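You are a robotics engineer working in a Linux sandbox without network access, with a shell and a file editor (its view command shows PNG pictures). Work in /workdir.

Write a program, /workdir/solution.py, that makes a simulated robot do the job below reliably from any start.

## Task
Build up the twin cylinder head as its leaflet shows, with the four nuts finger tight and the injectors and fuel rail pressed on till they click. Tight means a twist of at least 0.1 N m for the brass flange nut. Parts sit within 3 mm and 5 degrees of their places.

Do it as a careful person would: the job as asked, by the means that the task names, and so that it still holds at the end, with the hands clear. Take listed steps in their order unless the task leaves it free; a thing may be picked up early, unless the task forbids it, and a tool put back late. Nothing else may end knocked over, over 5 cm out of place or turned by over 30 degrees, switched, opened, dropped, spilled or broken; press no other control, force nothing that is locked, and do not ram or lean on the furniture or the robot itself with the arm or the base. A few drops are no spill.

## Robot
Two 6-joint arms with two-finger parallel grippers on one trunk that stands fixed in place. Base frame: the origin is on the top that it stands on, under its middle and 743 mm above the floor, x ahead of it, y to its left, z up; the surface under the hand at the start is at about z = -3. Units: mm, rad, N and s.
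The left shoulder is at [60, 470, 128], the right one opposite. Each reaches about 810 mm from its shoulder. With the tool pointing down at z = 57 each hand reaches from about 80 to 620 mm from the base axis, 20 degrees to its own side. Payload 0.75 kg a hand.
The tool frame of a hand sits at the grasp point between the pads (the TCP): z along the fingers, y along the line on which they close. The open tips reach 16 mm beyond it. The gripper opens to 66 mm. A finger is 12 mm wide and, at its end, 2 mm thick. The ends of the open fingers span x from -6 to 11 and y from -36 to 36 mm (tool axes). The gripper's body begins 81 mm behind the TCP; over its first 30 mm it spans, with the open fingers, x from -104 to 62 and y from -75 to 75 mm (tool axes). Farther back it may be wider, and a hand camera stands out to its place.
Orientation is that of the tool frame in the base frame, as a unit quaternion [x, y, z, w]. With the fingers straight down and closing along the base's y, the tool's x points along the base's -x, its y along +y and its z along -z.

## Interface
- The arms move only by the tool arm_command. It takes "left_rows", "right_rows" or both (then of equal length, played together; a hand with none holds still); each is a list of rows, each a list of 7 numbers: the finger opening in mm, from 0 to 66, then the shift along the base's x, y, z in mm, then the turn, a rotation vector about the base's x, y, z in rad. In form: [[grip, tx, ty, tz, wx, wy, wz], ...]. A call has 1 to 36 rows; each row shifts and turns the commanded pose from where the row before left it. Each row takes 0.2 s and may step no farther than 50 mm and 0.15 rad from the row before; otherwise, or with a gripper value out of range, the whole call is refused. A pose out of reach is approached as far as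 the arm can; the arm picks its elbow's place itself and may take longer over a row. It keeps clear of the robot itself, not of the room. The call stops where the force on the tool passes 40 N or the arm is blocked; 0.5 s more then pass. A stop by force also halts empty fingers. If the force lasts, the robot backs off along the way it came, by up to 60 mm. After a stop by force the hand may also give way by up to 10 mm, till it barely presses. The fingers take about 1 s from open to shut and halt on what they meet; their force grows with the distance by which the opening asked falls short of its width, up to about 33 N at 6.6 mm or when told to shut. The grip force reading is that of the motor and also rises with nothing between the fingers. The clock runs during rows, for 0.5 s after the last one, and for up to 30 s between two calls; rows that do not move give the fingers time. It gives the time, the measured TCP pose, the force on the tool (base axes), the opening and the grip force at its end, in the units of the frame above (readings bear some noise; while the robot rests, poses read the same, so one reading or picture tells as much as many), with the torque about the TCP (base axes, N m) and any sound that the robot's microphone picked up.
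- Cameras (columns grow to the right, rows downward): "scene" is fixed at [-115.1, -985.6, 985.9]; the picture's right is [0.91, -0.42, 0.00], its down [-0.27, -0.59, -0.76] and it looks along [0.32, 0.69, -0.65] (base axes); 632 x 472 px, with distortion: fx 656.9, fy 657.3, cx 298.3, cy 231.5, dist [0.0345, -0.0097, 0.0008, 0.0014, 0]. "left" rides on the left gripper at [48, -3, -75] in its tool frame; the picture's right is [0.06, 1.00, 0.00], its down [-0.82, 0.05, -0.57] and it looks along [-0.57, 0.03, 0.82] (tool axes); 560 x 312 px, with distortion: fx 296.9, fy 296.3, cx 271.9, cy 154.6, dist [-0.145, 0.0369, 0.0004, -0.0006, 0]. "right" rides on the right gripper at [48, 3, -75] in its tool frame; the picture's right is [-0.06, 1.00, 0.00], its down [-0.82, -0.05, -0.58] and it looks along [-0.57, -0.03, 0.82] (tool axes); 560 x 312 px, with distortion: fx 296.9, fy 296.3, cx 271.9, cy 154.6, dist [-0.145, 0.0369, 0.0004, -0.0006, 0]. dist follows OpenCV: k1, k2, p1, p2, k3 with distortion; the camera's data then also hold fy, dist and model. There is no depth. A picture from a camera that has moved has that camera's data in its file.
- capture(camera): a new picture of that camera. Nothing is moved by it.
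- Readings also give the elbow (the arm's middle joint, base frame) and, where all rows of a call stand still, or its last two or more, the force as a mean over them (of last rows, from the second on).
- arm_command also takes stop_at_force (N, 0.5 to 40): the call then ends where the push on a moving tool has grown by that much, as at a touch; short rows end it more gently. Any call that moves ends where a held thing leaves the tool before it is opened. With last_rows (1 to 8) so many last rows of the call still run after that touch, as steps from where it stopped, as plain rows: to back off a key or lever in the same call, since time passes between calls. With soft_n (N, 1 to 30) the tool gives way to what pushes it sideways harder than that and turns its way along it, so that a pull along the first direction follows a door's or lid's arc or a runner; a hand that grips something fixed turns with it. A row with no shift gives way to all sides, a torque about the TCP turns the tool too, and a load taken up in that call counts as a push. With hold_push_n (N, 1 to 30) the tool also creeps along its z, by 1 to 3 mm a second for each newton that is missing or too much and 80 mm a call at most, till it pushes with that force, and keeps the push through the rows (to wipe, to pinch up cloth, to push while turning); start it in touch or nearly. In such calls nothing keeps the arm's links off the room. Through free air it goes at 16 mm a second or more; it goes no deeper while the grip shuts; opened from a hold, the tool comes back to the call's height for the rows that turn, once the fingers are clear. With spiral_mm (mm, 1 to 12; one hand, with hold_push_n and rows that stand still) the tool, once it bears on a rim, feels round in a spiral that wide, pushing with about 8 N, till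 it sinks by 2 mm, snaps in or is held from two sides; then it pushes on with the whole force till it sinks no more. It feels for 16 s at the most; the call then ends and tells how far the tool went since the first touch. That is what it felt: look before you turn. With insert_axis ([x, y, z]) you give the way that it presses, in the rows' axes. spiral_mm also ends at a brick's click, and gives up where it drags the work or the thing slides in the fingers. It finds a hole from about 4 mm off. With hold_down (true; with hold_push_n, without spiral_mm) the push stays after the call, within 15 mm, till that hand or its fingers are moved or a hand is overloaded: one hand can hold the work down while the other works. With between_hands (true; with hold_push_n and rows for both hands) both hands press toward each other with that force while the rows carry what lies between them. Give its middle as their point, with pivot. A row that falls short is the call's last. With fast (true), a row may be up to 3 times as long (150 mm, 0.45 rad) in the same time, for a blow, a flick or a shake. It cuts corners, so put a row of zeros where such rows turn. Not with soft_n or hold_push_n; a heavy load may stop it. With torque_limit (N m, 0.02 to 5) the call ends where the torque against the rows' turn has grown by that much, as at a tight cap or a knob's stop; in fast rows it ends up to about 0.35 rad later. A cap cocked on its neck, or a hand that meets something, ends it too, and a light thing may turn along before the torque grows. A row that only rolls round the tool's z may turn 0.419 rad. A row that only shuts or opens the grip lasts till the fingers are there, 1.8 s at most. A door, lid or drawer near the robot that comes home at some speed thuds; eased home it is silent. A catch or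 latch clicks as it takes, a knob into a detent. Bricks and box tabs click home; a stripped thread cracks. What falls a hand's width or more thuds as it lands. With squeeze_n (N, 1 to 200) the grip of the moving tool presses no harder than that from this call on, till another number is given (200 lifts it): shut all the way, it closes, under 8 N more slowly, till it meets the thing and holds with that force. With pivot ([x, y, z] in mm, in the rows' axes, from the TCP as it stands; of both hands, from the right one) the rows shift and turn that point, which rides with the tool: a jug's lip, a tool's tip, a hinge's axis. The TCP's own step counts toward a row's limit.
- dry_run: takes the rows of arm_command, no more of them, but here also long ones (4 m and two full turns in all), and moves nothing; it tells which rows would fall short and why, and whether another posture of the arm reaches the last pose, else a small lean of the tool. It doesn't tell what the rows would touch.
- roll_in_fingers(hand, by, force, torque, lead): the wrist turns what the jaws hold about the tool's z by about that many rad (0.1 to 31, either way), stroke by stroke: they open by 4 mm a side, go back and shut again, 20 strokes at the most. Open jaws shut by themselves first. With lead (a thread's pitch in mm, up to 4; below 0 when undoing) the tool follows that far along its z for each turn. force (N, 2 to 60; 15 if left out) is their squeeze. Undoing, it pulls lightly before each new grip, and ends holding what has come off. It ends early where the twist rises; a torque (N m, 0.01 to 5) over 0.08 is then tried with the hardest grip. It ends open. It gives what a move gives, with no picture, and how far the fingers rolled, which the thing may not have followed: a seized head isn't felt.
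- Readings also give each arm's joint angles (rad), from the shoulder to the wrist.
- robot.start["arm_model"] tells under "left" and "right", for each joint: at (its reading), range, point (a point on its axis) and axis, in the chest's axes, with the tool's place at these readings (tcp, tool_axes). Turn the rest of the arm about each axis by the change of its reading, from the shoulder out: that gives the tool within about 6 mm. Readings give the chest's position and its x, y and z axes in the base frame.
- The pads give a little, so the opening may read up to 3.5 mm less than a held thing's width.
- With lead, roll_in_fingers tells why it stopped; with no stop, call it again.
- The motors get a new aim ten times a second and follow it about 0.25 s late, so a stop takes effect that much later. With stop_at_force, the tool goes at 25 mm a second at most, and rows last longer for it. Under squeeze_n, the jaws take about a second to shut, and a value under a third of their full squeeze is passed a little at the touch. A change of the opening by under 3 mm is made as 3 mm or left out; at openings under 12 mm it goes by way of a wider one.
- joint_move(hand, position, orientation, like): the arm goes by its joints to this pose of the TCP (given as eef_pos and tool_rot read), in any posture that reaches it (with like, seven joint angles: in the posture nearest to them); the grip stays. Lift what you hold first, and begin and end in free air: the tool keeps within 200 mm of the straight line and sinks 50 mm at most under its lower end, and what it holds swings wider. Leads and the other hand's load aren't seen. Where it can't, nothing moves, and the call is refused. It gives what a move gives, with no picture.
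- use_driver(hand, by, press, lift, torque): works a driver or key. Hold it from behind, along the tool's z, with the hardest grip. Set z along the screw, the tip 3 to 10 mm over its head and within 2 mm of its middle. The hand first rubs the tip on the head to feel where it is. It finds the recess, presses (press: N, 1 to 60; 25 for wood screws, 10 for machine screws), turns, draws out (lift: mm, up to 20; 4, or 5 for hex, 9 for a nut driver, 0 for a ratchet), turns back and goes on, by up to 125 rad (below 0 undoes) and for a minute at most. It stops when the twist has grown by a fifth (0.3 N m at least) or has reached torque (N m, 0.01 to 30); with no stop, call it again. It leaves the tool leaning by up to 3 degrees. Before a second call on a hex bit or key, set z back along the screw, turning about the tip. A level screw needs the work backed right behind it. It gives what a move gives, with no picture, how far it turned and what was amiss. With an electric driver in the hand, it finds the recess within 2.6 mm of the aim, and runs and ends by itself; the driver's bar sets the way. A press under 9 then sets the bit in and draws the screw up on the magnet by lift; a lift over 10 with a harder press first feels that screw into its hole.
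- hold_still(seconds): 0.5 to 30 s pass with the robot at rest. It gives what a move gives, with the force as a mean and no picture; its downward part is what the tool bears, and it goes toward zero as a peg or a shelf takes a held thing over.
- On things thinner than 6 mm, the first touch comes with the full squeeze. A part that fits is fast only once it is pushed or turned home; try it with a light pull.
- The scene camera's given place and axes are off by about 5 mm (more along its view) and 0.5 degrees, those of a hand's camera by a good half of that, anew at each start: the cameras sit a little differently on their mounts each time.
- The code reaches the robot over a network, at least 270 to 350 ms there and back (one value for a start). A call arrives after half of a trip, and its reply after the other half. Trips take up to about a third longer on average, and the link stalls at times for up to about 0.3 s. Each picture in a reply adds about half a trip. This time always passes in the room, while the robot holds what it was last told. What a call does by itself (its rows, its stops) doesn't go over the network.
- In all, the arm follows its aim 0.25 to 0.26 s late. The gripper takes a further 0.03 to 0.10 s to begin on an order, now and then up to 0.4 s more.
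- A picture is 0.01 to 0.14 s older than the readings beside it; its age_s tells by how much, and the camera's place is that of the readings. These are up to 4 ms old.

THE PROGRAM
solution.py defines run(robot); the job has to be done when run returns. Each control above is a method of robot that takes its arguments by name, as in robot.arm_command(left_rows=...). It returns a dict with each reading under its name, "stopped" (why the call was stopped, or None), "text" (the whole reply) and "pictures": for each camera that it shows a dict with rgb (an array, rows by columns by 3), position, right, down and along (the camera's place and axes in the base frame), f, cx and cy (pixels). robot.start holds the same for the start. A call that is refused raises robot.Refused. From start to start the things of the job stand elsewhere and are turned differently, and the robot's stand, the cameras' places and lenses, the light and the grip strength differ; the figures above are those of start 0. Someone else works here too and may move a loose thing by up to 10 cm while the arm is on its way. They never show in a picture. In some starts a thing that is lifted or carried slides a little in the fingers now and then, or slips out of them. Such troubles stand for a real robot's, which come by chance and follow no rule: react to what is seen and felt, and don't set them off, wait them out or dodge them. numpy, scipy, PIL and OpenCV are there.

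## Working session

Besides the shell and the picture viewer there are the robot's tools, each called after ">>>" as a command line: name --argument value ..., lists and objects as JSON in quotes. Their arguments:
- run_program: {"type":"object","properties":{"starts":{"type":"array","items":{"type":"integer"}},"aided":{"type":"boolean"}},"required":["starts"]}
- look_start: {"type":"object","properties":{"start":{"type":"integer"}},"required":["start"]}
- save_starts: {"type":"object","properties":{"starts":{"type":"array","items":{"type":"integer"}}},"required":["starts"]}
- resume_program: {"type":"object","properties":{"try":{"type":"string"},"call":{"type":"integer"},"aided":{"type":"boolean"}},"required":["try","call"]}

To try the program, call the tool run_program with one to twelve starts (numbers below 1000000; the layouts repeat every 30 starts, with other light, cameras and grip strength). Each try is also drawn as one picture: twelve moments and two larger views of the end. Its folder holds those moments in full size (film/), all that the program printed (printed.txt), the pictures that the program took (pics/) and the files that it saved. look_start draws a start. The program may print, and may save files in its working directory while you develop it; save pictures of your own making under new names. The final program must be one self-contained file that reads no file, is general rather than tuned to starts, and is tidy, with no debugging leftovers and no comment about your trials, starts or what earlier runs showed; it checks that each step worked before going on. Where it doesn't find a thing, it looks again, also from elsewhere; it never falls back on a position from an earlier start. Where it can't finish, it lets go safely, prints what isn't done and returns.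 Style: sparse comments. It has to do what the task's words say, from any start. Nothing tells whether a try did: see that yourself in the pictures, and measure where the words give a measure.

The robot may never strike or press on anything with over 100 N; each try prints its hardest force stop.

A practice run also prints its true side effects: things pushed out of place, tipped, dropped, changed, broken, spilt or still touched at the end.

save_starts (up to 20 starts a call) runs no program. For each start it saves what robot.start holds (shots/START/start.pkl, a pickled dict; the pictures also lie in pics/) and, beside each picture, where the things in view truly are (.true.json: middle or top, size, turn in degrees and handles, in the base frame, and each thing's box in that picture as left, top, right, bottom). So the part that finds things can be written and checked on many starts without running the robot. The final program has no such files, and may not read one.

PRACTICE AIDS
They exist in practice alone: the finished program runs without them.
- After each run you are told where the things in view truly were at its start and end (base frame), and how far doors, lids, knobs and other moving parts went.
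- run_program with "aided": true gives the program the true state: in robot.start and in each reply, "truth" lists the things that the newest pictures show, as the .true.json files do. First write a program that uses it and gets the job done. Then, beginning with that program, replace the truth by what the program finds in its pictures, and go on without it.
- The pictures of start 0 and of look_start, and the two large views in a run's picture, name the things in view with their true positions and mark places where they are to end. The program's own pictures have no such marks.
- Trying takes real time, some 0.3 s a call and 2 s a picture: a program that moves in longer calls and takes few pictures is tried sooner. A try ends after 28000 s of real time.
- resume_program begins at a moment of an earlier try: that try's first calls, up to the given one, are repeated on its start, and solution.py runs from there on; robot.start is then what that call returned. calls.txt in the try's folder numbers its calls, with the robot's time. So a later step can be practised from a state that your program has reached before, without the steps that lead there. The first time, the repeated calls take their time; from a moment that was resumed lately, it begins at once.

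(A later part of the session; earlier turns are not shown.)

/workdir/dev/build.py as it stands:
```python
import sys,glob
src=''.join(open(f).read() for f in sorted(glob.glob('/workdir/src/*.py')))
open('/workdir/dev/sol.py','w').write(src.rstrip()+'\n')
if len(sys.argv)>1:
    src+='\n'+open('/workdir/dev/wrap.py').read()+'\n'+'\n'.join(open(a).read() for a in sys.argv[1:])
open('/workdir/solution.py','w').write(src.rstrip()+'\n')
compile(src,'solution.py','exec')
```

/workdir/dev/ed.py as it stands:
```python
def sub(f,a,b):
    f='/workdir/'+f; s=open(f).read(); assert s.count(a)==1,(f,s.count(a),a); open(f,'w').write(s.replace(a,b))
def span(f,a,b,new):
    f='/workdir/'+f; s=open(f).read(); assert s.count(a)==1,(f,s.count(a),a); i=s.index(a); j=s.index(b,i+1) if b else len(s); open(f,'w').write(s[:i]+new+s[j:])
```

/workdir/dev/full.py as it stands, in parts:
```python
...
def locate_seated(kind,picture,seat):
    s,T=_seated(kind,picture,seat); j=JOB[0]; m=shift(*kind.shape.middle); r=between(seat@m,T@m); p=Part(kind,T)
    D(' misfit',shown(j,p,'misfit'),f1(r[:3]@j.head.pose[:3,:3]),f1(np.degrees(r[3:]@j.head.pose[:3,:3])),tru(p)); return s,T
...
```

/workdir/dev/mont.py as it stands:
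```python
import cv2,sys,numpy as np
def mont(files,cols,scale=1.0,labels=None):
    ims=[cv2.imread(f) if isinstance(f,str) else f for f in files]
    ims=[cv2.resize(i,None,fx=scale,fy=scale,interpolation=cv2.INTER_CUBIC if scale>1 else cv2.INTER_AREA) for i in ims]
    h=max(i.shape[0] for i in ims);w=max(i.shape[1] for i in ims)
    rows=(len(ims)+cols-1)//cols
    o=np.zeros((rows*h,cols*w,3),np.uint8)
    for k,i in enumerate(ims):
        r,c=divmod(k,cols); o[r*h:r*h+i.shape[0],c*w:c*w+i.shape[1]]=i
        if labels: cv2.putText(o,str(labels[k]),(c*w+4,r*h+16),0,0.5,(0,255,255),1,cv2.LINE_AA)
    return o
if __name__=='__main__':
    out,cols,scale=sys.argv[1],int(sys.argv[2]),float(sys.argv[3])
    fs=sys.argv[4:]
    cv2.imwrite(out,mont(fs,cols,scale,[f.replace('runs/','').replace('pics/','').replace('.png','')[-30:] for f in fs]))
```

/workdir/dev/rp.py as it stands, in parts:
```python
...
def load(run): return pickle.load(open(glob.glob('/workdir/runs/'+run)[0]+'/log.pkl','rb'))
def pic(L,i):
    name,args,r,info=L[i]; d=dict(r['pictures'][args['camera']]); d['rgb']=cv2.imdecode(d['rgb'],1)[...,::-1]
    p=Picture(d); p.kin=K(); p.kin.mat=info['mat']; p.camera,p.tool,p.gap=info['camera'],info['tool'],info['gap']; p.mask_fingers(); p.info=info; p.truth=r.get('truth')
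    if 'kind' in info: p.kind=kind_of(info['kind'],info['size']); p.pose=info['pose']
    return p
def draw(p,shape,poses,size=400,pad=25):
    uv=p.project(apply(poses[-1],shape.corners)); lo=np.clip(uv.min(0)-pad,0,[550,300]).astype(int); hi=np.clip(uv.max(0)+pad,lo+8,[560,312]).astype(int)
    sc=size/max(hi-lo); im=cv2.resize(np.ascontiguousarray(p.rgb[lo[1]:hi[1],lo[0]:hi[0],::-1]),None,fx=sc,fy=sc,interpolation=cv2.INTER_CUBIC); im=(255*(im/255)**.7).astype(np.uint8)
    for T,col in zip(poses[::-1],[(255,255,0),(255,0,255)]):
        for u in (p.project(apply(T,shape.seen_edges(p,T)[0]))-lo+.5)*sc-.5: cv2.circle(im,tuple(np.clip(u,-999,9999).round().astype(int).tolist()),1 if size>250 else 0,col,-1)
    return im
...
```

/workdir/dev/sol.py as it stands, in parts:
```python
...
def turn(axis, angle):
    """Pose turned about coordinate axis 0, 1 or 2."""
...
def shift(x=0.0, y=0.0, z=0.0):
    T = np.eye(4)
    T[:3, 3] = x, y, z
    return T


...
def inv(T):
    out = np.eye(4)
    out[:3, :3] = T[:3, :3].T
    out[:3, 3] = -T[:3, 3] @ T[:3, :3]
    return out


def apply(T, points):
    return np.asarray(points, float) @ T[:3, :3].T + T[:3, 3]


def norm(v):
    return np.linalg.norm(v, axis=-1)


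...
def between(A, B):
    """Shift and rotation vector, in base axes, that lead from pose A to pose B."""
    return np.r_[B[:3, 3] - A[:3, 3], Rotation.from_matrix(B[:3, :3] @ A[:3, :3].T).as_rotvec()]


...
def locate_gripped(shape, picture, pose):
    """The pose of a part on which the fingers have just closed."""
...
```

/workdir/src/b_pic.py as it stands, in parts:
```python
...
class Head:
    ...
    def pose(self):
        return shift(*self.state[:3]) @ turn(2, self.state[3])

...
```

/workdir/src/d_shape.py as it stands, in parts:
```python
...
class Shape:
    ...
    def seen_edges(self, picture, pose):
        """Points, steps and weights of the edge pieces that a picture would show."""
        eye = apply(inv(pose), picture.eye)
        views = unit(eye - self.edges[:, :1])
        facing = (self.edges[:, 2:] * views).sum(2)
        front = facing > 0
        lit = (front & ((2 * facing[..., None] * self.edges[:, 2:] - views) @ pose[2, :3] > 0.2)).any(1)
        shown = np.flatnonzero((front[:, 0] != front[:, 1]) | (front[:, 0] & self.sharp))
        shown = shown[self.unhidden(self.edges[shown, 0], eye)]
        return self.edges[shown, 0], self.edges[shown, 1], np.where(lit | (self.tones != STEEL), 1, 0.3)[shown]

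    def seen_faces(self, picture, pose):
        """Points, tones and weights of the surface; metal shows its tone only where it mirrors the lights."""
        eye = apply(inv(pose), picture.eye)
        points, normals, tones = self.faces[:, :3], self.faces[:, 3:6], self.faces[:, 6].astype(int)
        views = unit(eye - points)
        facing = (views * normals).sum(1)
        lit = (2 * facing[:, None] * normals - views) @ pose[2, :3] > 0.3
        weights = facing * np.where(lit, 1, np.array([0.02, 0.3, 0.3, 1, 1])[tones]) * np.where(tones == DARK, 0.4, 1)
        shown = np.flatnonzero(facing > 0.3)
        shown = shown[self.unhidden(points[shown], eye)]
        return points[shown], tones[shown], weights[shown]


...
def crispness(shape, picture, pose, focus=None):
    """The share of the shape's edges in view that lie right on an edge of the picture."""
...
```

View /workdir/v/a.jpg

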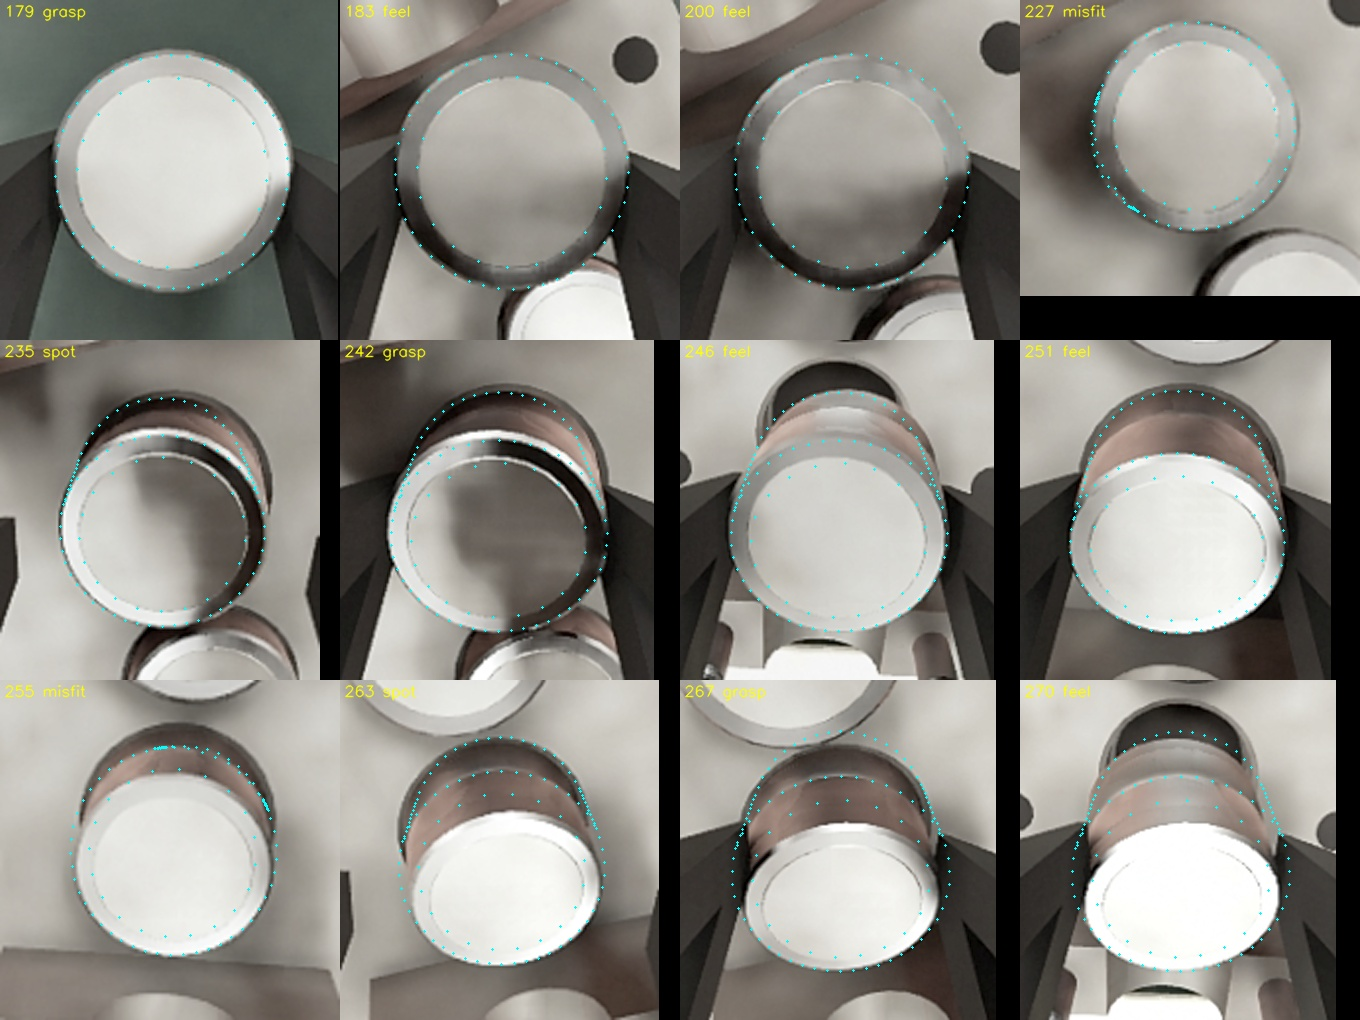

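```bash
cd /workdir && cat dev/tfeel.py dev/tmis.py dev/closeups.py; sed -n 1,135p src/b_pic.py
```

```text
import sys; sys.path.insert(0,'/workdir/dev')
from closeups import *
C=closeups(); rnd=np.random.default_rng(1); out=[]
def first(kind,p,pose):
    x,y,z=p.tool[:3,:3].T; level=unit(np.cross(y,EZ))
    free=np.c_[leeway((.25,.5,.25,.03,.005,.02),p.tool[:3,:3]),np.r_[1.5*level,0,0,0]]
    fits=[refine(kind.shape,p,shift(*d*level)@pose,free) for d in (0,-1.5,1.5)]
    return fits[np.argmax([crispness(kind.shape,p,T) for T in fits]*np.array([1.1,1,1]))]
def track(kind,p,held,down0):
    tool=p.tool; R=tool[:3,:3]; sh=kind.shape; pose=tool@held
    tight=leeway((.25,.25,.25,.005,.005,.005),R); s0=crispness(sh,p,refine(sh,p,pose,tight,(2,2)))
    downs=np.array([down0,-tool[2,:3]])*[1,0,1]@R.T
    tip=tool@shift(TIP_X,0,TIP_Z-4); pivot=np.r_[np.cross(R[:,1],apply(pose,sh.middle)-tip[:3,3]),R[:,1]]
    free=np.c_[tight,2*np.c_[downs,0*downs].T,.03*pivot]
    tilts=np.array(both(0,2,4,7))/max(sh.radius,30)
    st=search(sh,p,[tip@turn(1,t)@inv(tip)@pose for t in tilts],10,downs,3)+[pose]
    fits=[refine(sh,p,T,free) for T in st]
    sc=[crispness(sh,p,T)-.4*norm(between(pose,T)[3:]) for T in fits]
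    return s0,max(sc),fits[np.argmax(sc)]
def err(kind,p,A,B):
    R=p.tool[:3,:3]; return np.r_[((apply(B,kind.shape.middle)-apply(A,kind.shape.middle))@R)[[0,2]],np.degrees(between(A,B)[3:]@R[:,1])]
if __name__=='__main__':
  for r,i,e in C:
    if e[3]['tag']!='feel' or r<'020' or hash(r[-1])%1: continue
    p=pic([e],0); k=p.kind
    if e[3]['n']==0:
        T=first(k,p,p.pose); held=inv(p.tool)@T; down0=-p.tool[2,:3]; d=err(k,p,p.pose,T)
        if np.abs(d).max()>1: print('first',r,i,k.name,d.round(1))
        continue
    if e[3]['n']>2: continue
    s0,s1,T=track(k,p,held,down0); d=err(k,p,p.tool@held,T); rec=[r,i,k.name,s0,s1,d]
    s=rnd.uniform(2,6); th=rnd.normal()*.04; tip=shift(TIP_X,0,TIP_Z-4)
    wrong=shift(*-s*down0*[1,0,1])@tip@turn(1,th)@inv(tip)@held
    s0,s1,T=track(k,p,wrong,down0); out.append(rec+[s,np.degrees(th),s0,s1,err(k,p,p.tool@held,T)])
  pickle.dump(out,open('/tmp/tfeel.pkl','wb'))
  for name in sorted({o[2] for o in out}):
    O=[o for o in out if o[2]==name]; print(name,len(O),'s0',np.percentile([o[3] for o in O],[0,50]),'gain null',np.percentile([o[4]-o[3] for o in O],[50,90,100]),'gain slid',np.percentile([o[9]-o[8] for o in O],[0,10,50]),'err rms',np.sqrt(np.mean([o[10]**2 for o in O],0)))
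    for o in O:
        if o[4]-o[3]>.05: print('   null',o[0],o[1],f'{o[3]:.2f} {o[4]:.2f}',o[5].round(1))
        elif np.abs(o[10]/[1.3,2,3]).max()>1 or o[9]-o[8]<.05: print('   slid',o[0],o[1],f'{o[6]:.1f} {o[7]:.1f} {o[8]:.2f} {o[9]:.2f}',o[10].round(1))
import sys; sys.path.insert(0,'/workdir/dev')
from rp import *
import time
for run in sorted(glob.glob('/workdir/runs/'+sys.argv[1])):
    L=load(run.split('/')[-1]); st=[e[3]['state'] for e in L if e and e[3].get('tag')=='explored'][0]
    H=shift(*st[:3])@turn(2,st[3]); out=[]
    for i,e in enumerate(L):
        if e and e[3].get('tag')=='misfit' and e[3]['kind']!='Nut':
            p=pic(L,i); k=p.kind
            seat=min([H@s@t for s in k.seats for t in k.twins],key=lambda s:norm(between(s,p.pose)*[1,1,1,30,30,30]))
            sc,T=locate_seated(k,p,seat); m=shift(*k.shape.middle); d=between(seat@m,T@m)
            tr=min([t for t in p.truth if t['name'].endswith(k.name)],key=lambda t:norm(t['centre']-T[:3,3]))
            out.append(f"{i}{k.name[:3]} {sc:.2f}/{crispness(k.shape,p,T):.2f} xy{norm(d[:2]):.1f} z{d[2]:.1f}({tr['centre'][2]-(seat@m)[2,3]:.0f}) t{np.degrees(norm(d[3:5])):.0f}({tr['tilt']})")
    print(run[-11:],' | '.join(out))
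# collects tagged pictures of full runs into cache/close.pkl: list of (run, call, entry)
import sys,os; sys.path.insert(0,'/workdir/dev')
from rp import *
def closeups():
    return [(r,i,e) for f in sorted(glob.glob('/workdir/cache/close/*.pkl')) for r,i,e in pickle.load(open(f,'rb'))]
if __name__=='__main__':
    os.makedirs('/workdir/cache/close',exist_ok=True)
    for d in sorted(sum([glob.glob('/workdir/runs/'+a) for a in sys.argv[1:]],[])):
        r=os.path.basename(d); L=load(r); out=[]; last=None; n=0
        for i,e in enumerate(L):
            if e and 'kind' in e[3]:
                n=n+1 if (e[3]['tag'],e[3]['kind'])==last else 0; last=(e[3]['tag'],e[3]['kind']); e[3]['n']=n
                if n<4: out.append((r,i,e))
        pickle.dump(out,open(f'/workdir/cache/close/{r}.pkl','wb')); print(r,len(out))
# ---------------------------------------------------------------- pictures

STEEL, DARK, BRASS, GREEN, RED, MAT = range(6)
WAYS = 8


def camera_pose(data):
    T = shift(*data["position"])
    T[:3, :3] = Rotation.from_matrix(np.array([data["right"], data["down"], data["along"]]).T).as_matrix()
    return T


def finger_sections(gap):
    """Corners of one finger (on the +y side) in sections from its tip to its root."""
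    sections = [(TIP_Z, -2.5, 8.5, 0.0, 1.0), (-20, -13, 19, 1.5, 13), (-48, -23, 27, 3, 22),
                (-58, -26, 33, 4, 25), (-68, -28, 35, 5, 25), (-80, -25, 25, 5, 25)]
    return np.array([grid([x0, x1], [gap / 2 + y0, gap / 2 + y1], [z]) for z, x0, x1, y0, y1 in sections])


def sample(image, uv):
    flat = np.asarray(uv, np.float32).reshape(-1, 1, 2)
    parts = [cv2.remap(image, flat[i:i + 30000], None, cv2.INTER_LINEAR) for i in range(0, len(flat), 30000)]
    return np.concatenate(parts).reshape(np.shape(uv)[:-1] + image.shape[2:])


def ramp(values, start, end):
    return np.clip((values - start) / (end - start), 0, 1)


class Picture:
    def __init__(self, data, kin=None, gap=OPEN):
        self.rgb = np.asarray(data["rgb"], np.uint8)
        self.focal = np.array([data["f"], data.get("fy", data["f"])])
        self.centre = np.array([data["cx"], data["cy"]])
        self.dist = np.array(data.get("dist", np.zeros(5)), float)
        self.kin, self.gap = kin, gap
        self.camera, self.tool = camera_pose(data), None
        self.marks = []
        self.clear = np.ones(self.rgb.shape[:2], np.uint8)
        if kin:
            self.q = kin.read_joints(self.camera @ inv(kin.mount))
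            self.slack = np.zeros(6)
            self.update()
            self.mask_fingers()

    def update(self):
        self.tool, self.camera = self.kin.true_poses(self.q + self.slack)

    def mask_fingers(self):
        self.clear[:] = 0
        self.clear[1:-1, 1:-1] = 1
        corners = finger_sections(self.gap)[:5]
        fine = np.concatenate([np.linspace(a, b, 4) for a, b in zip(corners, corners[1:])])
        for side in (1, -1):
            uv = self.project(apply(self.tool, fine * [1, side, 1]))
            for a, b in zip(uv, uv[1:]):
                cv2.fillConvexPoly(self.clear, cv2.convexHull(np.vstack([a, b]).round().astype(np.int32)), 0)
        self.clear = cv2.erode(self.clear, np.ones((3, 3)))

    @property
    @functools.lru_cache(4)
    def smooth(self):
        return cv2.GaussianBlur(self.rgb.astype(np.float32), (0, 0), 0.7)

    @property
    @functools.lru_cache(2)
    def grey(self):
        return self.smooth.mean(2)

    @property
    @functools.lru_cache(64)
    def tones(self):
        """Maps (0 to 255) of each tone, judged by how the colour differs from the mat's."""
        r, g, b = np.log((self.smooth + 10) / (self.kin.mat + 10)).transpose(2, 0, 1)
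        warm, cold = cv2.blur(r - g, (3, 3)), cv2.blur(b - g, (3, 3))
        even = cv2.morphologyEx(cv2.blur(g, (2, 2)), cv2.MORPH_GRADIENT, np.ones((3, 3))) < 0.2
        mat = even & (abs(warm + 0.05) < 0.17) & (abs(cold) < 0.1) & (warm + cold < 0.17) & (abs(g + 0.25) < 0.65)
        maps = [ramp(r, 0.15, 0.45) * ramp(b - g, -0.15, 0) * ramp(r - g, 0.6, 0.45) * ramp(r - g, -0.15, -0.05),
                ramp(g, 0, -0.4) * ramp(r - g, 0.6, 0.45),
                ramp(r - b, 0.15, 0.35) * ramp(b - g, -0.02, -0.12) * ramp(r - g, 0.75, 0.6) * ramp(r - g, -0.05, 0.05),
                ramp(g - np.maximum(r, b) - 0.2 * ramp(g, -0.2, -0.5), 0.05, 0.2),
                ramp(r - g, 0.35, 0.6),
                cv2.morphologyEx(mat * self.clear, cv2.MORPH_OPEN, np.ones((7, 7)))]
        return (255 * np.array(maps)).astype(np.uint8) * self.clear

    @property
    def eye(self):
        return self.camera[:3, 3]

    def pixels(self, local):
        x = local[..., :2] / np.maximum(local[..., 2:], 1e-3)
        r2 = np.minimum((x * x).sum(-1, keepdims=True), 2.5)
        k1, k2, p1, p2, k3 = self.dist
        skew = np.array([p2, p1])
        x = np.clip(x, -9, 9)
        x = x * (1 + r2 * (k1 + r2 * (k2 + r2 * k3)) + 2 * (x @ skew)[..., None]) + r2 * skew
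        return x * self.focal + self.centre

    def project(self, points):
        return self.pixels((points - self.eye) @ self.camera[:3, :3])

    def rays(self, uv):
        x = ((np.asarray(uv, float) - self.centre) / self.focal).reshape(-1, 1, 2)
        x = cv2.undistortPointsIter(x, np.eye(3), self.dist, None, None, (cv2.TERM_CRITERIA_COUNT, 12, 0))[:, 0]
        return (np.c_[x, np.ones(len(x))] @ self.camera[:3, :3].T).reshape(np.shape(uv)[:-1] + (3,))

    def hit(self, uv, z):
        """Where the rays through these pixels meet the level z."""
        rays = self.rays(uv)
        return self.eye + rays * (z - self.eye[2]) / np.minimum(rays[..., 2:], -1e-3)

    def sees(self, points):
        return sample(self.clear, self.project(points)) > 0.99

    def dark_spots(self):
        """Pixel outlines of the round dark spots on light ground."""
        ground = cv2.morphologyEx(self.grey, cv2.MORPH_CLOSE, cv2.getStructuringElement(cv2.MORPH_ELLIPSE, (31, 31)))
        dark = ((self.grey < 0.62 * ground) & (ground > 50)).astype(np.uint8)
        spots = []
        for outline in cv2.findContours(dark, cv2.RETR_LIST, cv2.CHAIN_APPROX_NONE)[0]:
            area = cv2.contourArea(outline)
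            if len(outline) >= 8 and 6 < area < 900:
                _, (a, b), _ = cv2.fitEllipse(outline)
                if area > 0.85 * np.pi * a * b / 4 and b < 3 * a:
                    spots.append(outline[:, 0].astype(float))
        return spots

    def hole_centre(self, T, radius, start=None):
        """Exact pixel of a dark disc's middle that should lie at pose T, or None if it isn't wholly seen."""
        middle = self.project(T[:3, 3])
        circle = ring(1, 24)
        spokes = self.project(apply(T, circle * radius)) - middle
        if norm(spokes).min() < 1.8:
            return None
        uv = middle if start is None else start
```

```bash
cd /workdir && cat > /tmp/e.py <<'E'
import sys; sys.path.insert(0,'/workdir/dev')
from ed import *
sub('src/b_pic.py','''        self.marks = []
''','''        self.marks = []
        self.floor = -np.inf  # the level below which the part in view is hidden
''')
sub('src/d_shape.py','''        shown = np.flatnonzero((front[:, 0] != front[:, 1]) | (front[:, 0] & self.sharp))
''','''        above = apply(pose, self.edges[:, 0])[:, 2] > picture.floor
        shown = np.flatnonzero(((front[:, 0] != front[:, 1]) | (front[:, 0] & self.sharp)) & above)
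''')
sub('src/d_shape.py','''        shown = np.flatnonzero(facing > 0.3)
''','''        shown = np.flatnonzero((facing > 0.3) & (apply(pose, points)[:, 2] > picture.floor))
''')
E
python3 /tmp/e.py; python3 dev/build.py dev/full.py; cat > dev/tcock.py <<'E'
import sys; sys.path.insert(0,'/workdir/dev')
from rp import *
import time,os
f='/workdir/cache/cock.pkl'
if not os.path.exists(f):
    S=[]
    for run in sorted(glob.glob('/workdir/runs/0[123]*')):
        if run.split('/')[-1][:3] not in ('019','020','021','030'): continue
        L=load(run.split('/')[-1]); st=[e[3]['state'] for e in L if e and e[3].get('tag')=='explored'][0]
        H=shift(*st[:3])@turn(2,st[3])
        for i,e in enumerate(L):
            if e and e[3].get('kind')=='Tappet' and e[3]['tag'] in('misfit','spot') and e[3]['pose'][2,3]>st[2]-30: S.append((run[-12:],i,e,H))
    pickle.dump(S,open(f,'wb'))
S=pickle.load(open(f,'rb')); ims=[];names=[]
for run,i,e,H in S:
    p=pic({i:e},i); k=p.kind; seat=min([H@s for s in k.seats],key=lambda s:norm(s[:3,3]-p.pose[:3,3])); m=shift(*k.shape.middle)
    tr=min([t for t in p.truth if t['name'].endswith(k.name)],key=lambda t:norm(t['centre']-seat[:3,3]-[0,0,15]))
    o=f"{run[-9:]} {i} z{tr['centre'][2]-(seat@m)[2,3]:.0f} t{tr['tilt']}"
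    for fl in (-np.inf,H[2,3]-2):
        p.floor=fl; sc,T=locate_seated(k,p,seat); d=between(seat@m,T@m)
        o+=f" | {sc:.2f}/{crispness(k.shape,p,T):.2f} xy{norm(d[:2]):.1f} z{d[2]:.1f} t{np.degrees(norm(d[3:5])):.0f}"
    if tr['tilt']>2 or sc<.7 or d[2]>2: print(o); ims.append(draw(p,k.shape,[T],200)); names.append(str(i))
print(len(S)); cv2.imwrite('/workdir/v/a.jpg',mont(ims,6,1,names))
E
cd dev && python3 tcock.py
```

```text
19_start2 193 z2 t0 | 0.62/0.69 xy1.1 z0.6 t2 | 0.68/0.73 xy1.1 z0.6 t2
9_start29 123 z-0 t0 | 0.47/0.49 xy1.4 z0.5 t2 | 0.50/0.51 xy1.4 z0.5 t2
9_start29 147 z-0 t0 | 0.57/0.63 xy0.2 z-1.3 t1 | 0.57/0.63 xy0.2 z-0.9 t1
9_start29 172 z-0 t0 | 0.60/0.66 xy0.2 z-2.3 t0 | 0.59/0.66 xy0.2 z-2.2 t0
19_start5 139 z-0 t0 | 0.66/0.76 xy1.2 z-0.3 t1 | 0.66/0.77 xy1.2 z-0.4 t1
19_start5 176 z-0 t0 | 0.59/0.63 xy0.3 z-1.9 t0 | 0.59/0.63 xy0.3 z-1.9 t0
20_start1 163 z1 t0 | 0.55/0.62 xy0.8 z-1.3 t1 | 0.54/0.62 xy0.8 z-1.3 t1
20_start1 278 z9 t14 | 0.45/0.54 xy1.5 z16.1 t0 | 0.45/0.54 xy1.5 z16.1 t0
0_start12 122 z0 t0 | 0.60/0.66 xy0.8 z-1.3 t0 | 0.60/0.66 xy0.8 z-1.3 t0
0_start12 165 z0 t0 | 0.62/0.72 xy0.3 z0.3 t0 | 0.64/0.75 xy0.3 z0.3 t0
0_start12 187 z0 t0 | 0.47/0.58 xy0.2 z1.1 t1 | 0.50/0.60 xy0.1 z1.3 t1
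0_start17 105 z1 t0 | 0.51/0.62 xy0.7 z0.1 t1 | 0.56/0.65 xy0.7 z0.1 t1
0_start17 156 z1 t0 | 0.47/0.50 xy0.7 z-0.2 t0 | 0.49/0.51 xy0.7 z-0.2 t0
0_start29 101 z-0 t0 | 0.46/0.49 xy1.4 z0.3 t1 | 0.50/0.50 xy1.4 z0.3 t1
0_start29 127 z-0 t0 | 0.49/0.52 xy0.9 z-0.1 t1 | 0.51/0.55 xy0.5 z0.3 t1
0_start29 156 z-0 t0 | 0.64/0.72 xy0.1 z-2.0 t0 | 0.64/0.72 xy0.1 z-2.0 t0
0_start29 270 z-0 t0 | 0.61/0.69 xy1.3 z0.5 t1 | 0.67/0.76 xy1.3 z0.5 t1
20_start5 124 z-0 t0 | 0.66/0.74 xy0.2 z-2.2 t0 | 0.66/0.74 xy0.2 z-2.2 t0
20_start5 149 z-0 t0 | 0.62/0.71 xy1.2 z-0.1 t1 | 0.64/0.72 xy0.4 z1.9 t1
20_start5 175 z-0 t0 | 0.56/0.66 xy0.5 z-0.3 t1 | 0.57/0.68 xy0.5 z-0.5 t1
1_start12 120 z1 t0 | 0.61/0.77 xy1.1 z-0.8 t0 | 0.60/0.77 xy1.0 z-0.8 t0
1_start12 167 z1 t0 | 0.68/0.80 xy1.3 z-1.6 t1 | 0.70/0.82 xy1.3 z-1.7 t1
1_start12 189 z1 t0 | 0.55/0.60 xy1.6 z7.9 t12 | 0.55/0.60 xy1.6 z7.9 t12
1_start17 108 z1 t0 | 0.52/0.59 xy0.7 z0.3 t1 | 0.54/0.62 xy0.7 z0.3 t1
1_start17 152 z1 t0 | 0.48/0.52 xy0.8 z-0.2 t0 | 0.49/0.54 xy0.8 z-0.2 t0
1_start17 266 z1 t0 | 0.54/0.60 xy0.1 z-0.7 t0 | 0.56/0.61 xy0.1 z-0.8 t0
_start125 227 z8 t10 | 0.66/0.78 xy1.5 z6.8 t11 | 0.67/0.78 xy1.6 z6.8 t11
_start125 233 z8 t10 | 0.57/0.72 xy1.7 z10.8 t12 | 0.56/0.73 xy1.8 z10.1 t11
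_start125 235 z8 t10 | 0.42/0.76 xy1.5 z11.0 t12 | 0.41/0.77 xy1.5 z11.0 t12
_start125 255 z7 t8 | 0.49/0.58 xy1.3 z13.4 t11 | 0.49/0.58 xy1.3 z13.4 t11
_start125 261 z7 t8 | 0.44/0.50 xy0.3 z12.3 t10 | 0.44/0.54 xy0.3 z10.7 t9
_start125 263 z7 t8 | 0.44/0.54 xy0.2 z10.8 t9 | 0.46/0.57 xy0.2 z10.8 t8
59
```

View /workdir/v/a.jpg

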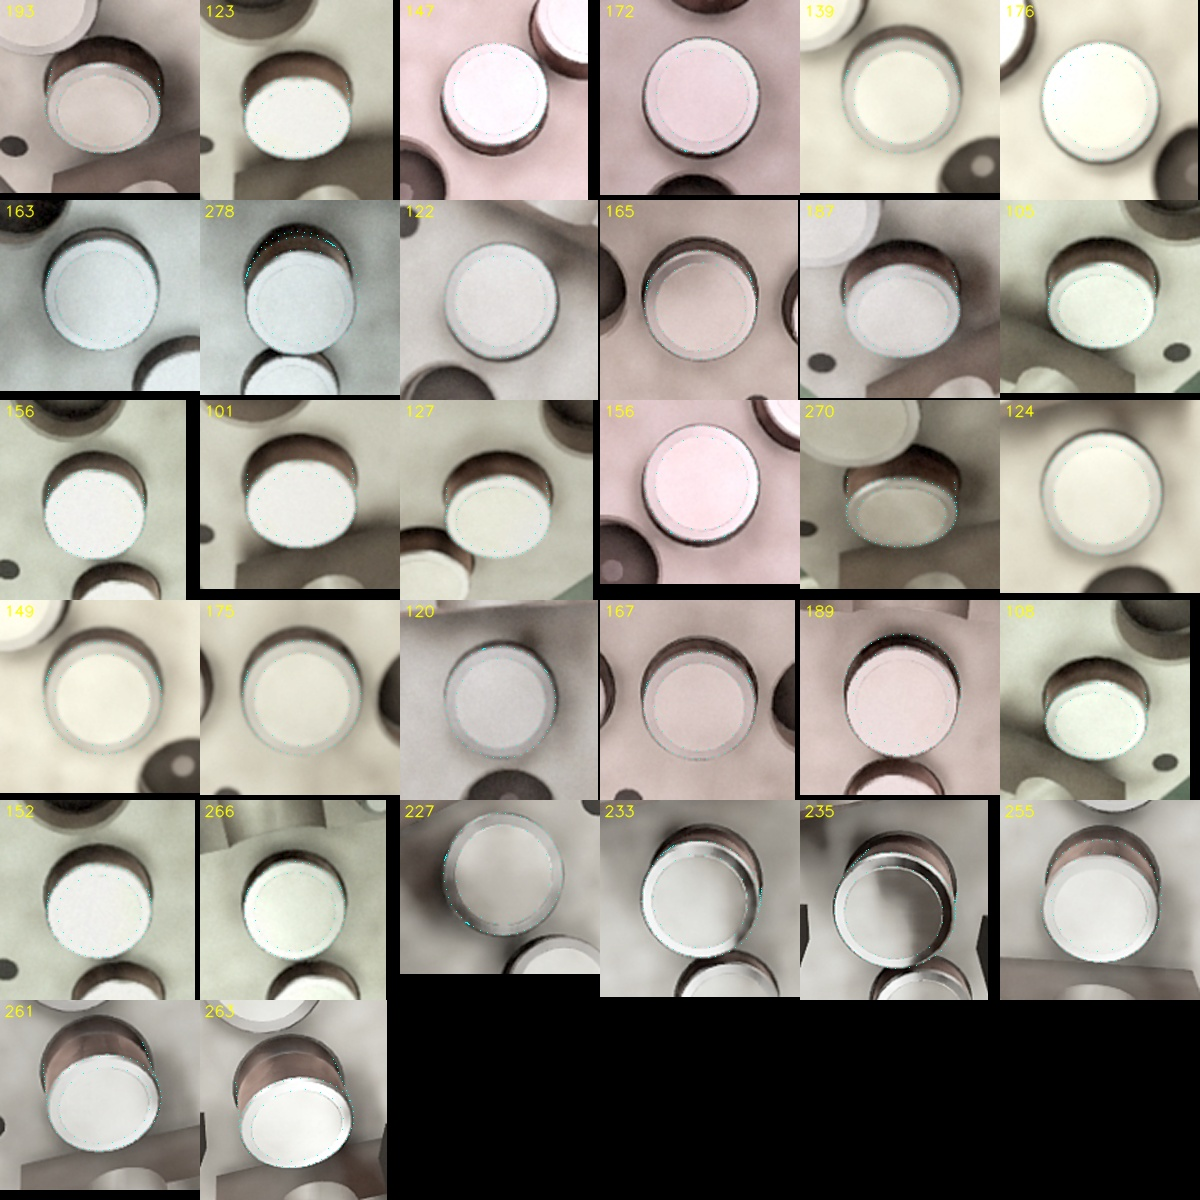

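```bash
cd /workdir && grep -n "refine(\|search(\|agreement(\|likeness(\|crispness(\|locate(\|polish(" src/*.py dev/full.py | cut -c1-170; sed -n '/^def evidence/,/^class Head/p' src/b_pic.py | head -40
```

```text
src/d_shape.py:104:def agreement(shape, picture, pose, shifts=np.zeros((1, 3)), slack=1, most=400):
src/d_shape.py:142:def crispness(shape, picture, pose, focus=None):
src/d_shape.py:156:def refine(shape, picture, pose, freedom, reaches=(5, 4, 3, 2, 2)):
src/d_shape.py:179:def search(shape, picture, poses, reach, ways, keep=2):
src/d_shape.py:188:        scores = agreement(shape, picture, pose, shifts, slack, 120) * (1 - 0.05 * (norm(shifts) / reach) ** 2)
src/e_parts.py:59:    def polish(self, picture, pose):
src/e_parts.py:115:    def polish(self, picture, pose):
src/e_parts.py:120:        merits = np.array([crispness(self.shape, picture, pose @ turn(0, roll), on_nose) for roll in rolls])
src/f_find.py:35:def likeness(shape, picture, pose):
src/f_find.py:36:    return agreement(shape, picture, pose)[0]
src/f_find.py:39:def locate(kind, picture, poses, reach, spread=None, keep=2):
src/f_find.py:42:    for pose in search(kind.shape, picture, poses, reach, [EX, EY], keep):
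src/f_find.py:44:            pose = refine(kind.shape, picture, pose, kind.freedom(pose, spread))
src/f_find.py:45:        fits.append((likeness(kind.shape, picture, pose), pose))
src/f_find.py:55:    low = locate(kind, picture, [shift(z=z) @ seat @ turn(2, yaw) for z in (0, 2) for yaw in yaws], 1.5, spread)
src/f_find.py:56:    high = locate(kind, picture, [shift(z=z) @ seat @ T for z in np.arange(4, kind.entry + 3, 2) for T in cocked], 1.5,
src/f_find.py:59:    return score, kind.polish(picture, pose)
src/f_find.py:67:    fits = [refine(shape, picture, shift(*distance * along) @ pose, freedom) for distance in (0, -1.5, 1.5)]
src/f_find.py:68:    return fits[np.argmax([crispness(shape, picture, fit) for fit in fits] * np.array([1.1, 1, 1]))]
src/f_find.py:80:    fits = [refine(shape, picture, start, freedom) for start in search(shape, picture, poses, 10, ways, 3) + [pose]]
src/f_find.py:81:    merits = [crispness(shape, picture, fit) - 20 * norm(between(pose, fit)[3:]) / max(shape.radius, 50) for fit in fits]
src/f_find.py:82:    unmoved = crispness(shape, picture, refine(shape, picture, pose, tight, (2, 2)))
src/f_find.py:146:                fits = [locate(kind, view, [guess @ turn(2, yaw) @ rest for yaw in yaws], max(10, shape.radius / 2.3))
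src/h_job.py:148:        score, pose = locate(kind, picture, poses, reach)
src/h_job.py:152:        part.pose = kind.polish(picture, pose)
src/h_job.py:179:        part.pose = part.kind.polish(picture, locate_gripped(part.kind.shape, picture, picture.tool @ held))
src/h_job.py:366:        score, part.pose = locate(kind, self.arm.look(), poses, 1.5, (0.6, 0.6, 1.5, 0.01, 0.01, 0.1))
dev/full.py:20:def locate(*a,**k):
dev/full.py:21:    r=_locate(*a,**k); SC[0]=r[0]; return r
dev/full.py:26:def shown(j,part,tag): TAG(tag,kind=type(part.kind).__name__,pose=part.pose); return f'{likeness(part.kind.shape,j.arm.last,part.pose):.2f}'
def evidence(picture, slack):
    """Maps (0 to 255) of edges by their direction, then of the tones."""
    if slack > 1:
        maps = evidence(picture, 1).copy()
        for layer in maps[:WAYS]:
            layer[:] = cv2.blur(cv2.dilate(layer, np.ones((2 * slack - 1,) * 2)), (3, 3)) * picture.clear
        return maps
    level = cv2.blur(picture.grey, (7, 7))[..., None] + 40
    gx, gy = (cv2.Sobel(picture.smooth, -1, i, 1 - i) / 8 / level for i in (1, 0))
    xx, xy, yy = (cv2.transform(a * b, np.ones((1, 3))) for a, b in ((gx, gx), (gx, gy), (gy, gy)))
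    strength = np.sqrt(xx + yy) + 1e-6
    crest = ramp(strength / cv2.dilate(strength, np.ones((3, 3))), 0.35, 0.8) * ramp(strength, 0.02, 0.12)
    cos, sin = (xx - yy) / strength ** 2, 2 * xy / strength ** 2
    maps = [crest * ramp(float(c) * cos + float(s) * sin, 0.3, 0.8) for c, s, _ in ring(1, WAYS)]
    return np.concatenate([(255 * np.array(maps)).astype(np.uint8) * picture.clear, picture.tones])


def finger_tips(pictures):
    """Pixels of the two open fingertips, from pictures with different things behind them."""
    first = pictures[0]
    light = np.log(np.percentile([p.grey for p in pictures], 60, axis=0).astype(np.float32) + 10)
    tips = []
    for side in (1, -1):
        y = side * OPEN / 2
        tip = np.array([TIP_X, y, TIP_Z])
        corners = tip + [[-10.3, side * 0.7, -16], [-5.15, 0, 0], [5.15, 0, 0], [9.3, side * 5.6, -16]]
        uv = first.project(apply(first.tool, corners))
        points = np.vstack([np.linspace(a, b, 12)[1:-1] for a, b in zip(uv, uv[1:])])
        normals = np.repeat(unit(np.diff(uv, axis=0))[:, ::-1] * [1, -1], 10, axis=0)
        normals *= np.sign(((points - uv.mean(0)) * normals).sum(1))[:, None]
        offset = np.zeros(2)
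        for span, step, depth in ((26, 1.0, 2.0), (1.5, 0.1, 0.7)):
            tries = offset + grid(*[np.arange(-span, span + step / 2, step)] * 2)
            at = points + tries[:, None]
            image = light if step == 1.0 else np.exp(light)
            contrast = sample(image, at + depth * normals) - sample(image, at - depth * normals)
            offset = tries[np.sqrt(np.maximum(contrast, 0)).sum(1).argmax()]
        tips.append((tip, first.project(apply(first.tool, tip)) + offset))
    return tips
```

```bash
cd /workdir && cat > dev/theld.py <<'E'
# chains of feels replayed with the present locate_held; tilt against truth
import sys; sys.path.insert(0,'/workdir/dev')
from rp import *
import os
def chains(runs):
    os.makedirs('/workdir/cache/chain',exist_ok=True); out=[]
    for run in sorted(sum([glob.glob('/workdir/runs/'+r+'*') for r in runs],[])):
        r=run.split('/')[-1]; f=f'/workdir/cache/chain/{r}.pkl'
        if not os.path.exists(f):
            L=load(r); S=[]; last=None
            for i,e in enumerate(L):
                if e and 'kind' in e[3]:
                    if e[3]['tag'] in('feel','grasp'):
                        if last not in('feel','grasp'): S.append([])
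                        if len(S[-1])<4: S[-1].append((r,i,e))
                    last=e[3]['tag']
            pickle.dump(S,open(f,'wb'))
        out+=pickle.load(open(f,'rb'))
    return out
def tilt(T): return np.degrees(np.arccos(np.clip(T[2,2],-1,1)))
def test(fn,runs=('020','021','030'),kinds=('Tappet','Cap','Nut','Injector','Rail'),show=3.5):
    E={}
    for ch in chains(runs):
        if ch[0][2][3]['kind'] not in kinds: continue
        o=[];bad=False
        for n,(r,i,e) in enumerate(ch):
            p=pic({i:e},i); k=p.kind
            if n==0:
                T=p.pose if e[3]['tag']=='grasp' else locate_gripped(k.shape,p,p.pose); sag=-p.tool[2,:3]
                if T[2,3]>40 and k.name=='tappet': break
            else: T=fn(k.shape,p,p.tool@held,sag)
            mv=n and norm(between(p.tool@held,T))>1e-6
            held=inv(p.tool)@T; tr=min([t for t in p.truth if t['name'].endswith(k.name)] or [dict(centre=np.zeros(3),tilt=-1)],key=lambda t:norm(t['centre']-T[:3,3]))
            o.append(f"{i}:{tilt(T):.0f}({tr['tilt']}){'*'*int(mv)}"); d=abs(tilt(T)-tr['tilt']); bad|=d>show
            if n: E.setdefault((k.name,min(n,2)),[]).append((d,mv))
        if bad: print(r[1:],k.name[:3],*o)
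    print({k:f'{len(v)}/{sum(m for _,m in v)} {np.mean([min(d,15) for d,_ in v]):.1f}' for k,v in sorted(E.items())})
if __name__=='__main__': test(locate_held)
E
cd dev; time python3 theld.py
```

```text
20_start12 fue 959:96(90) 964:1(7) 971:2(7) 973:2(8)
21_start12 tap 105:0(0) 109:0(0) 116:4(0)*
30_start125 tap 179:0(0) 183:4(2)* 191:0(7) 200:0(10)
{('cap', 1): '15/0 0.5', ('cap', 2): '22/0 0.6', ('fuel rail', 1): '16/1 0.7', ('fuel rail', 2): '25/0 0.7', ('injector', 1): '29/2 0.5', ('injector', 2): '44/0 0.6', ('nut', 1): '30/1 0.4', ('nut', 2): '2/0 0.4', ('tappet', 1): '43/2 0.5', ('tappet', 2): '64/4 0.9'}
real	0m20.301s
user	0m19.609s
sys	0m0.876s
```

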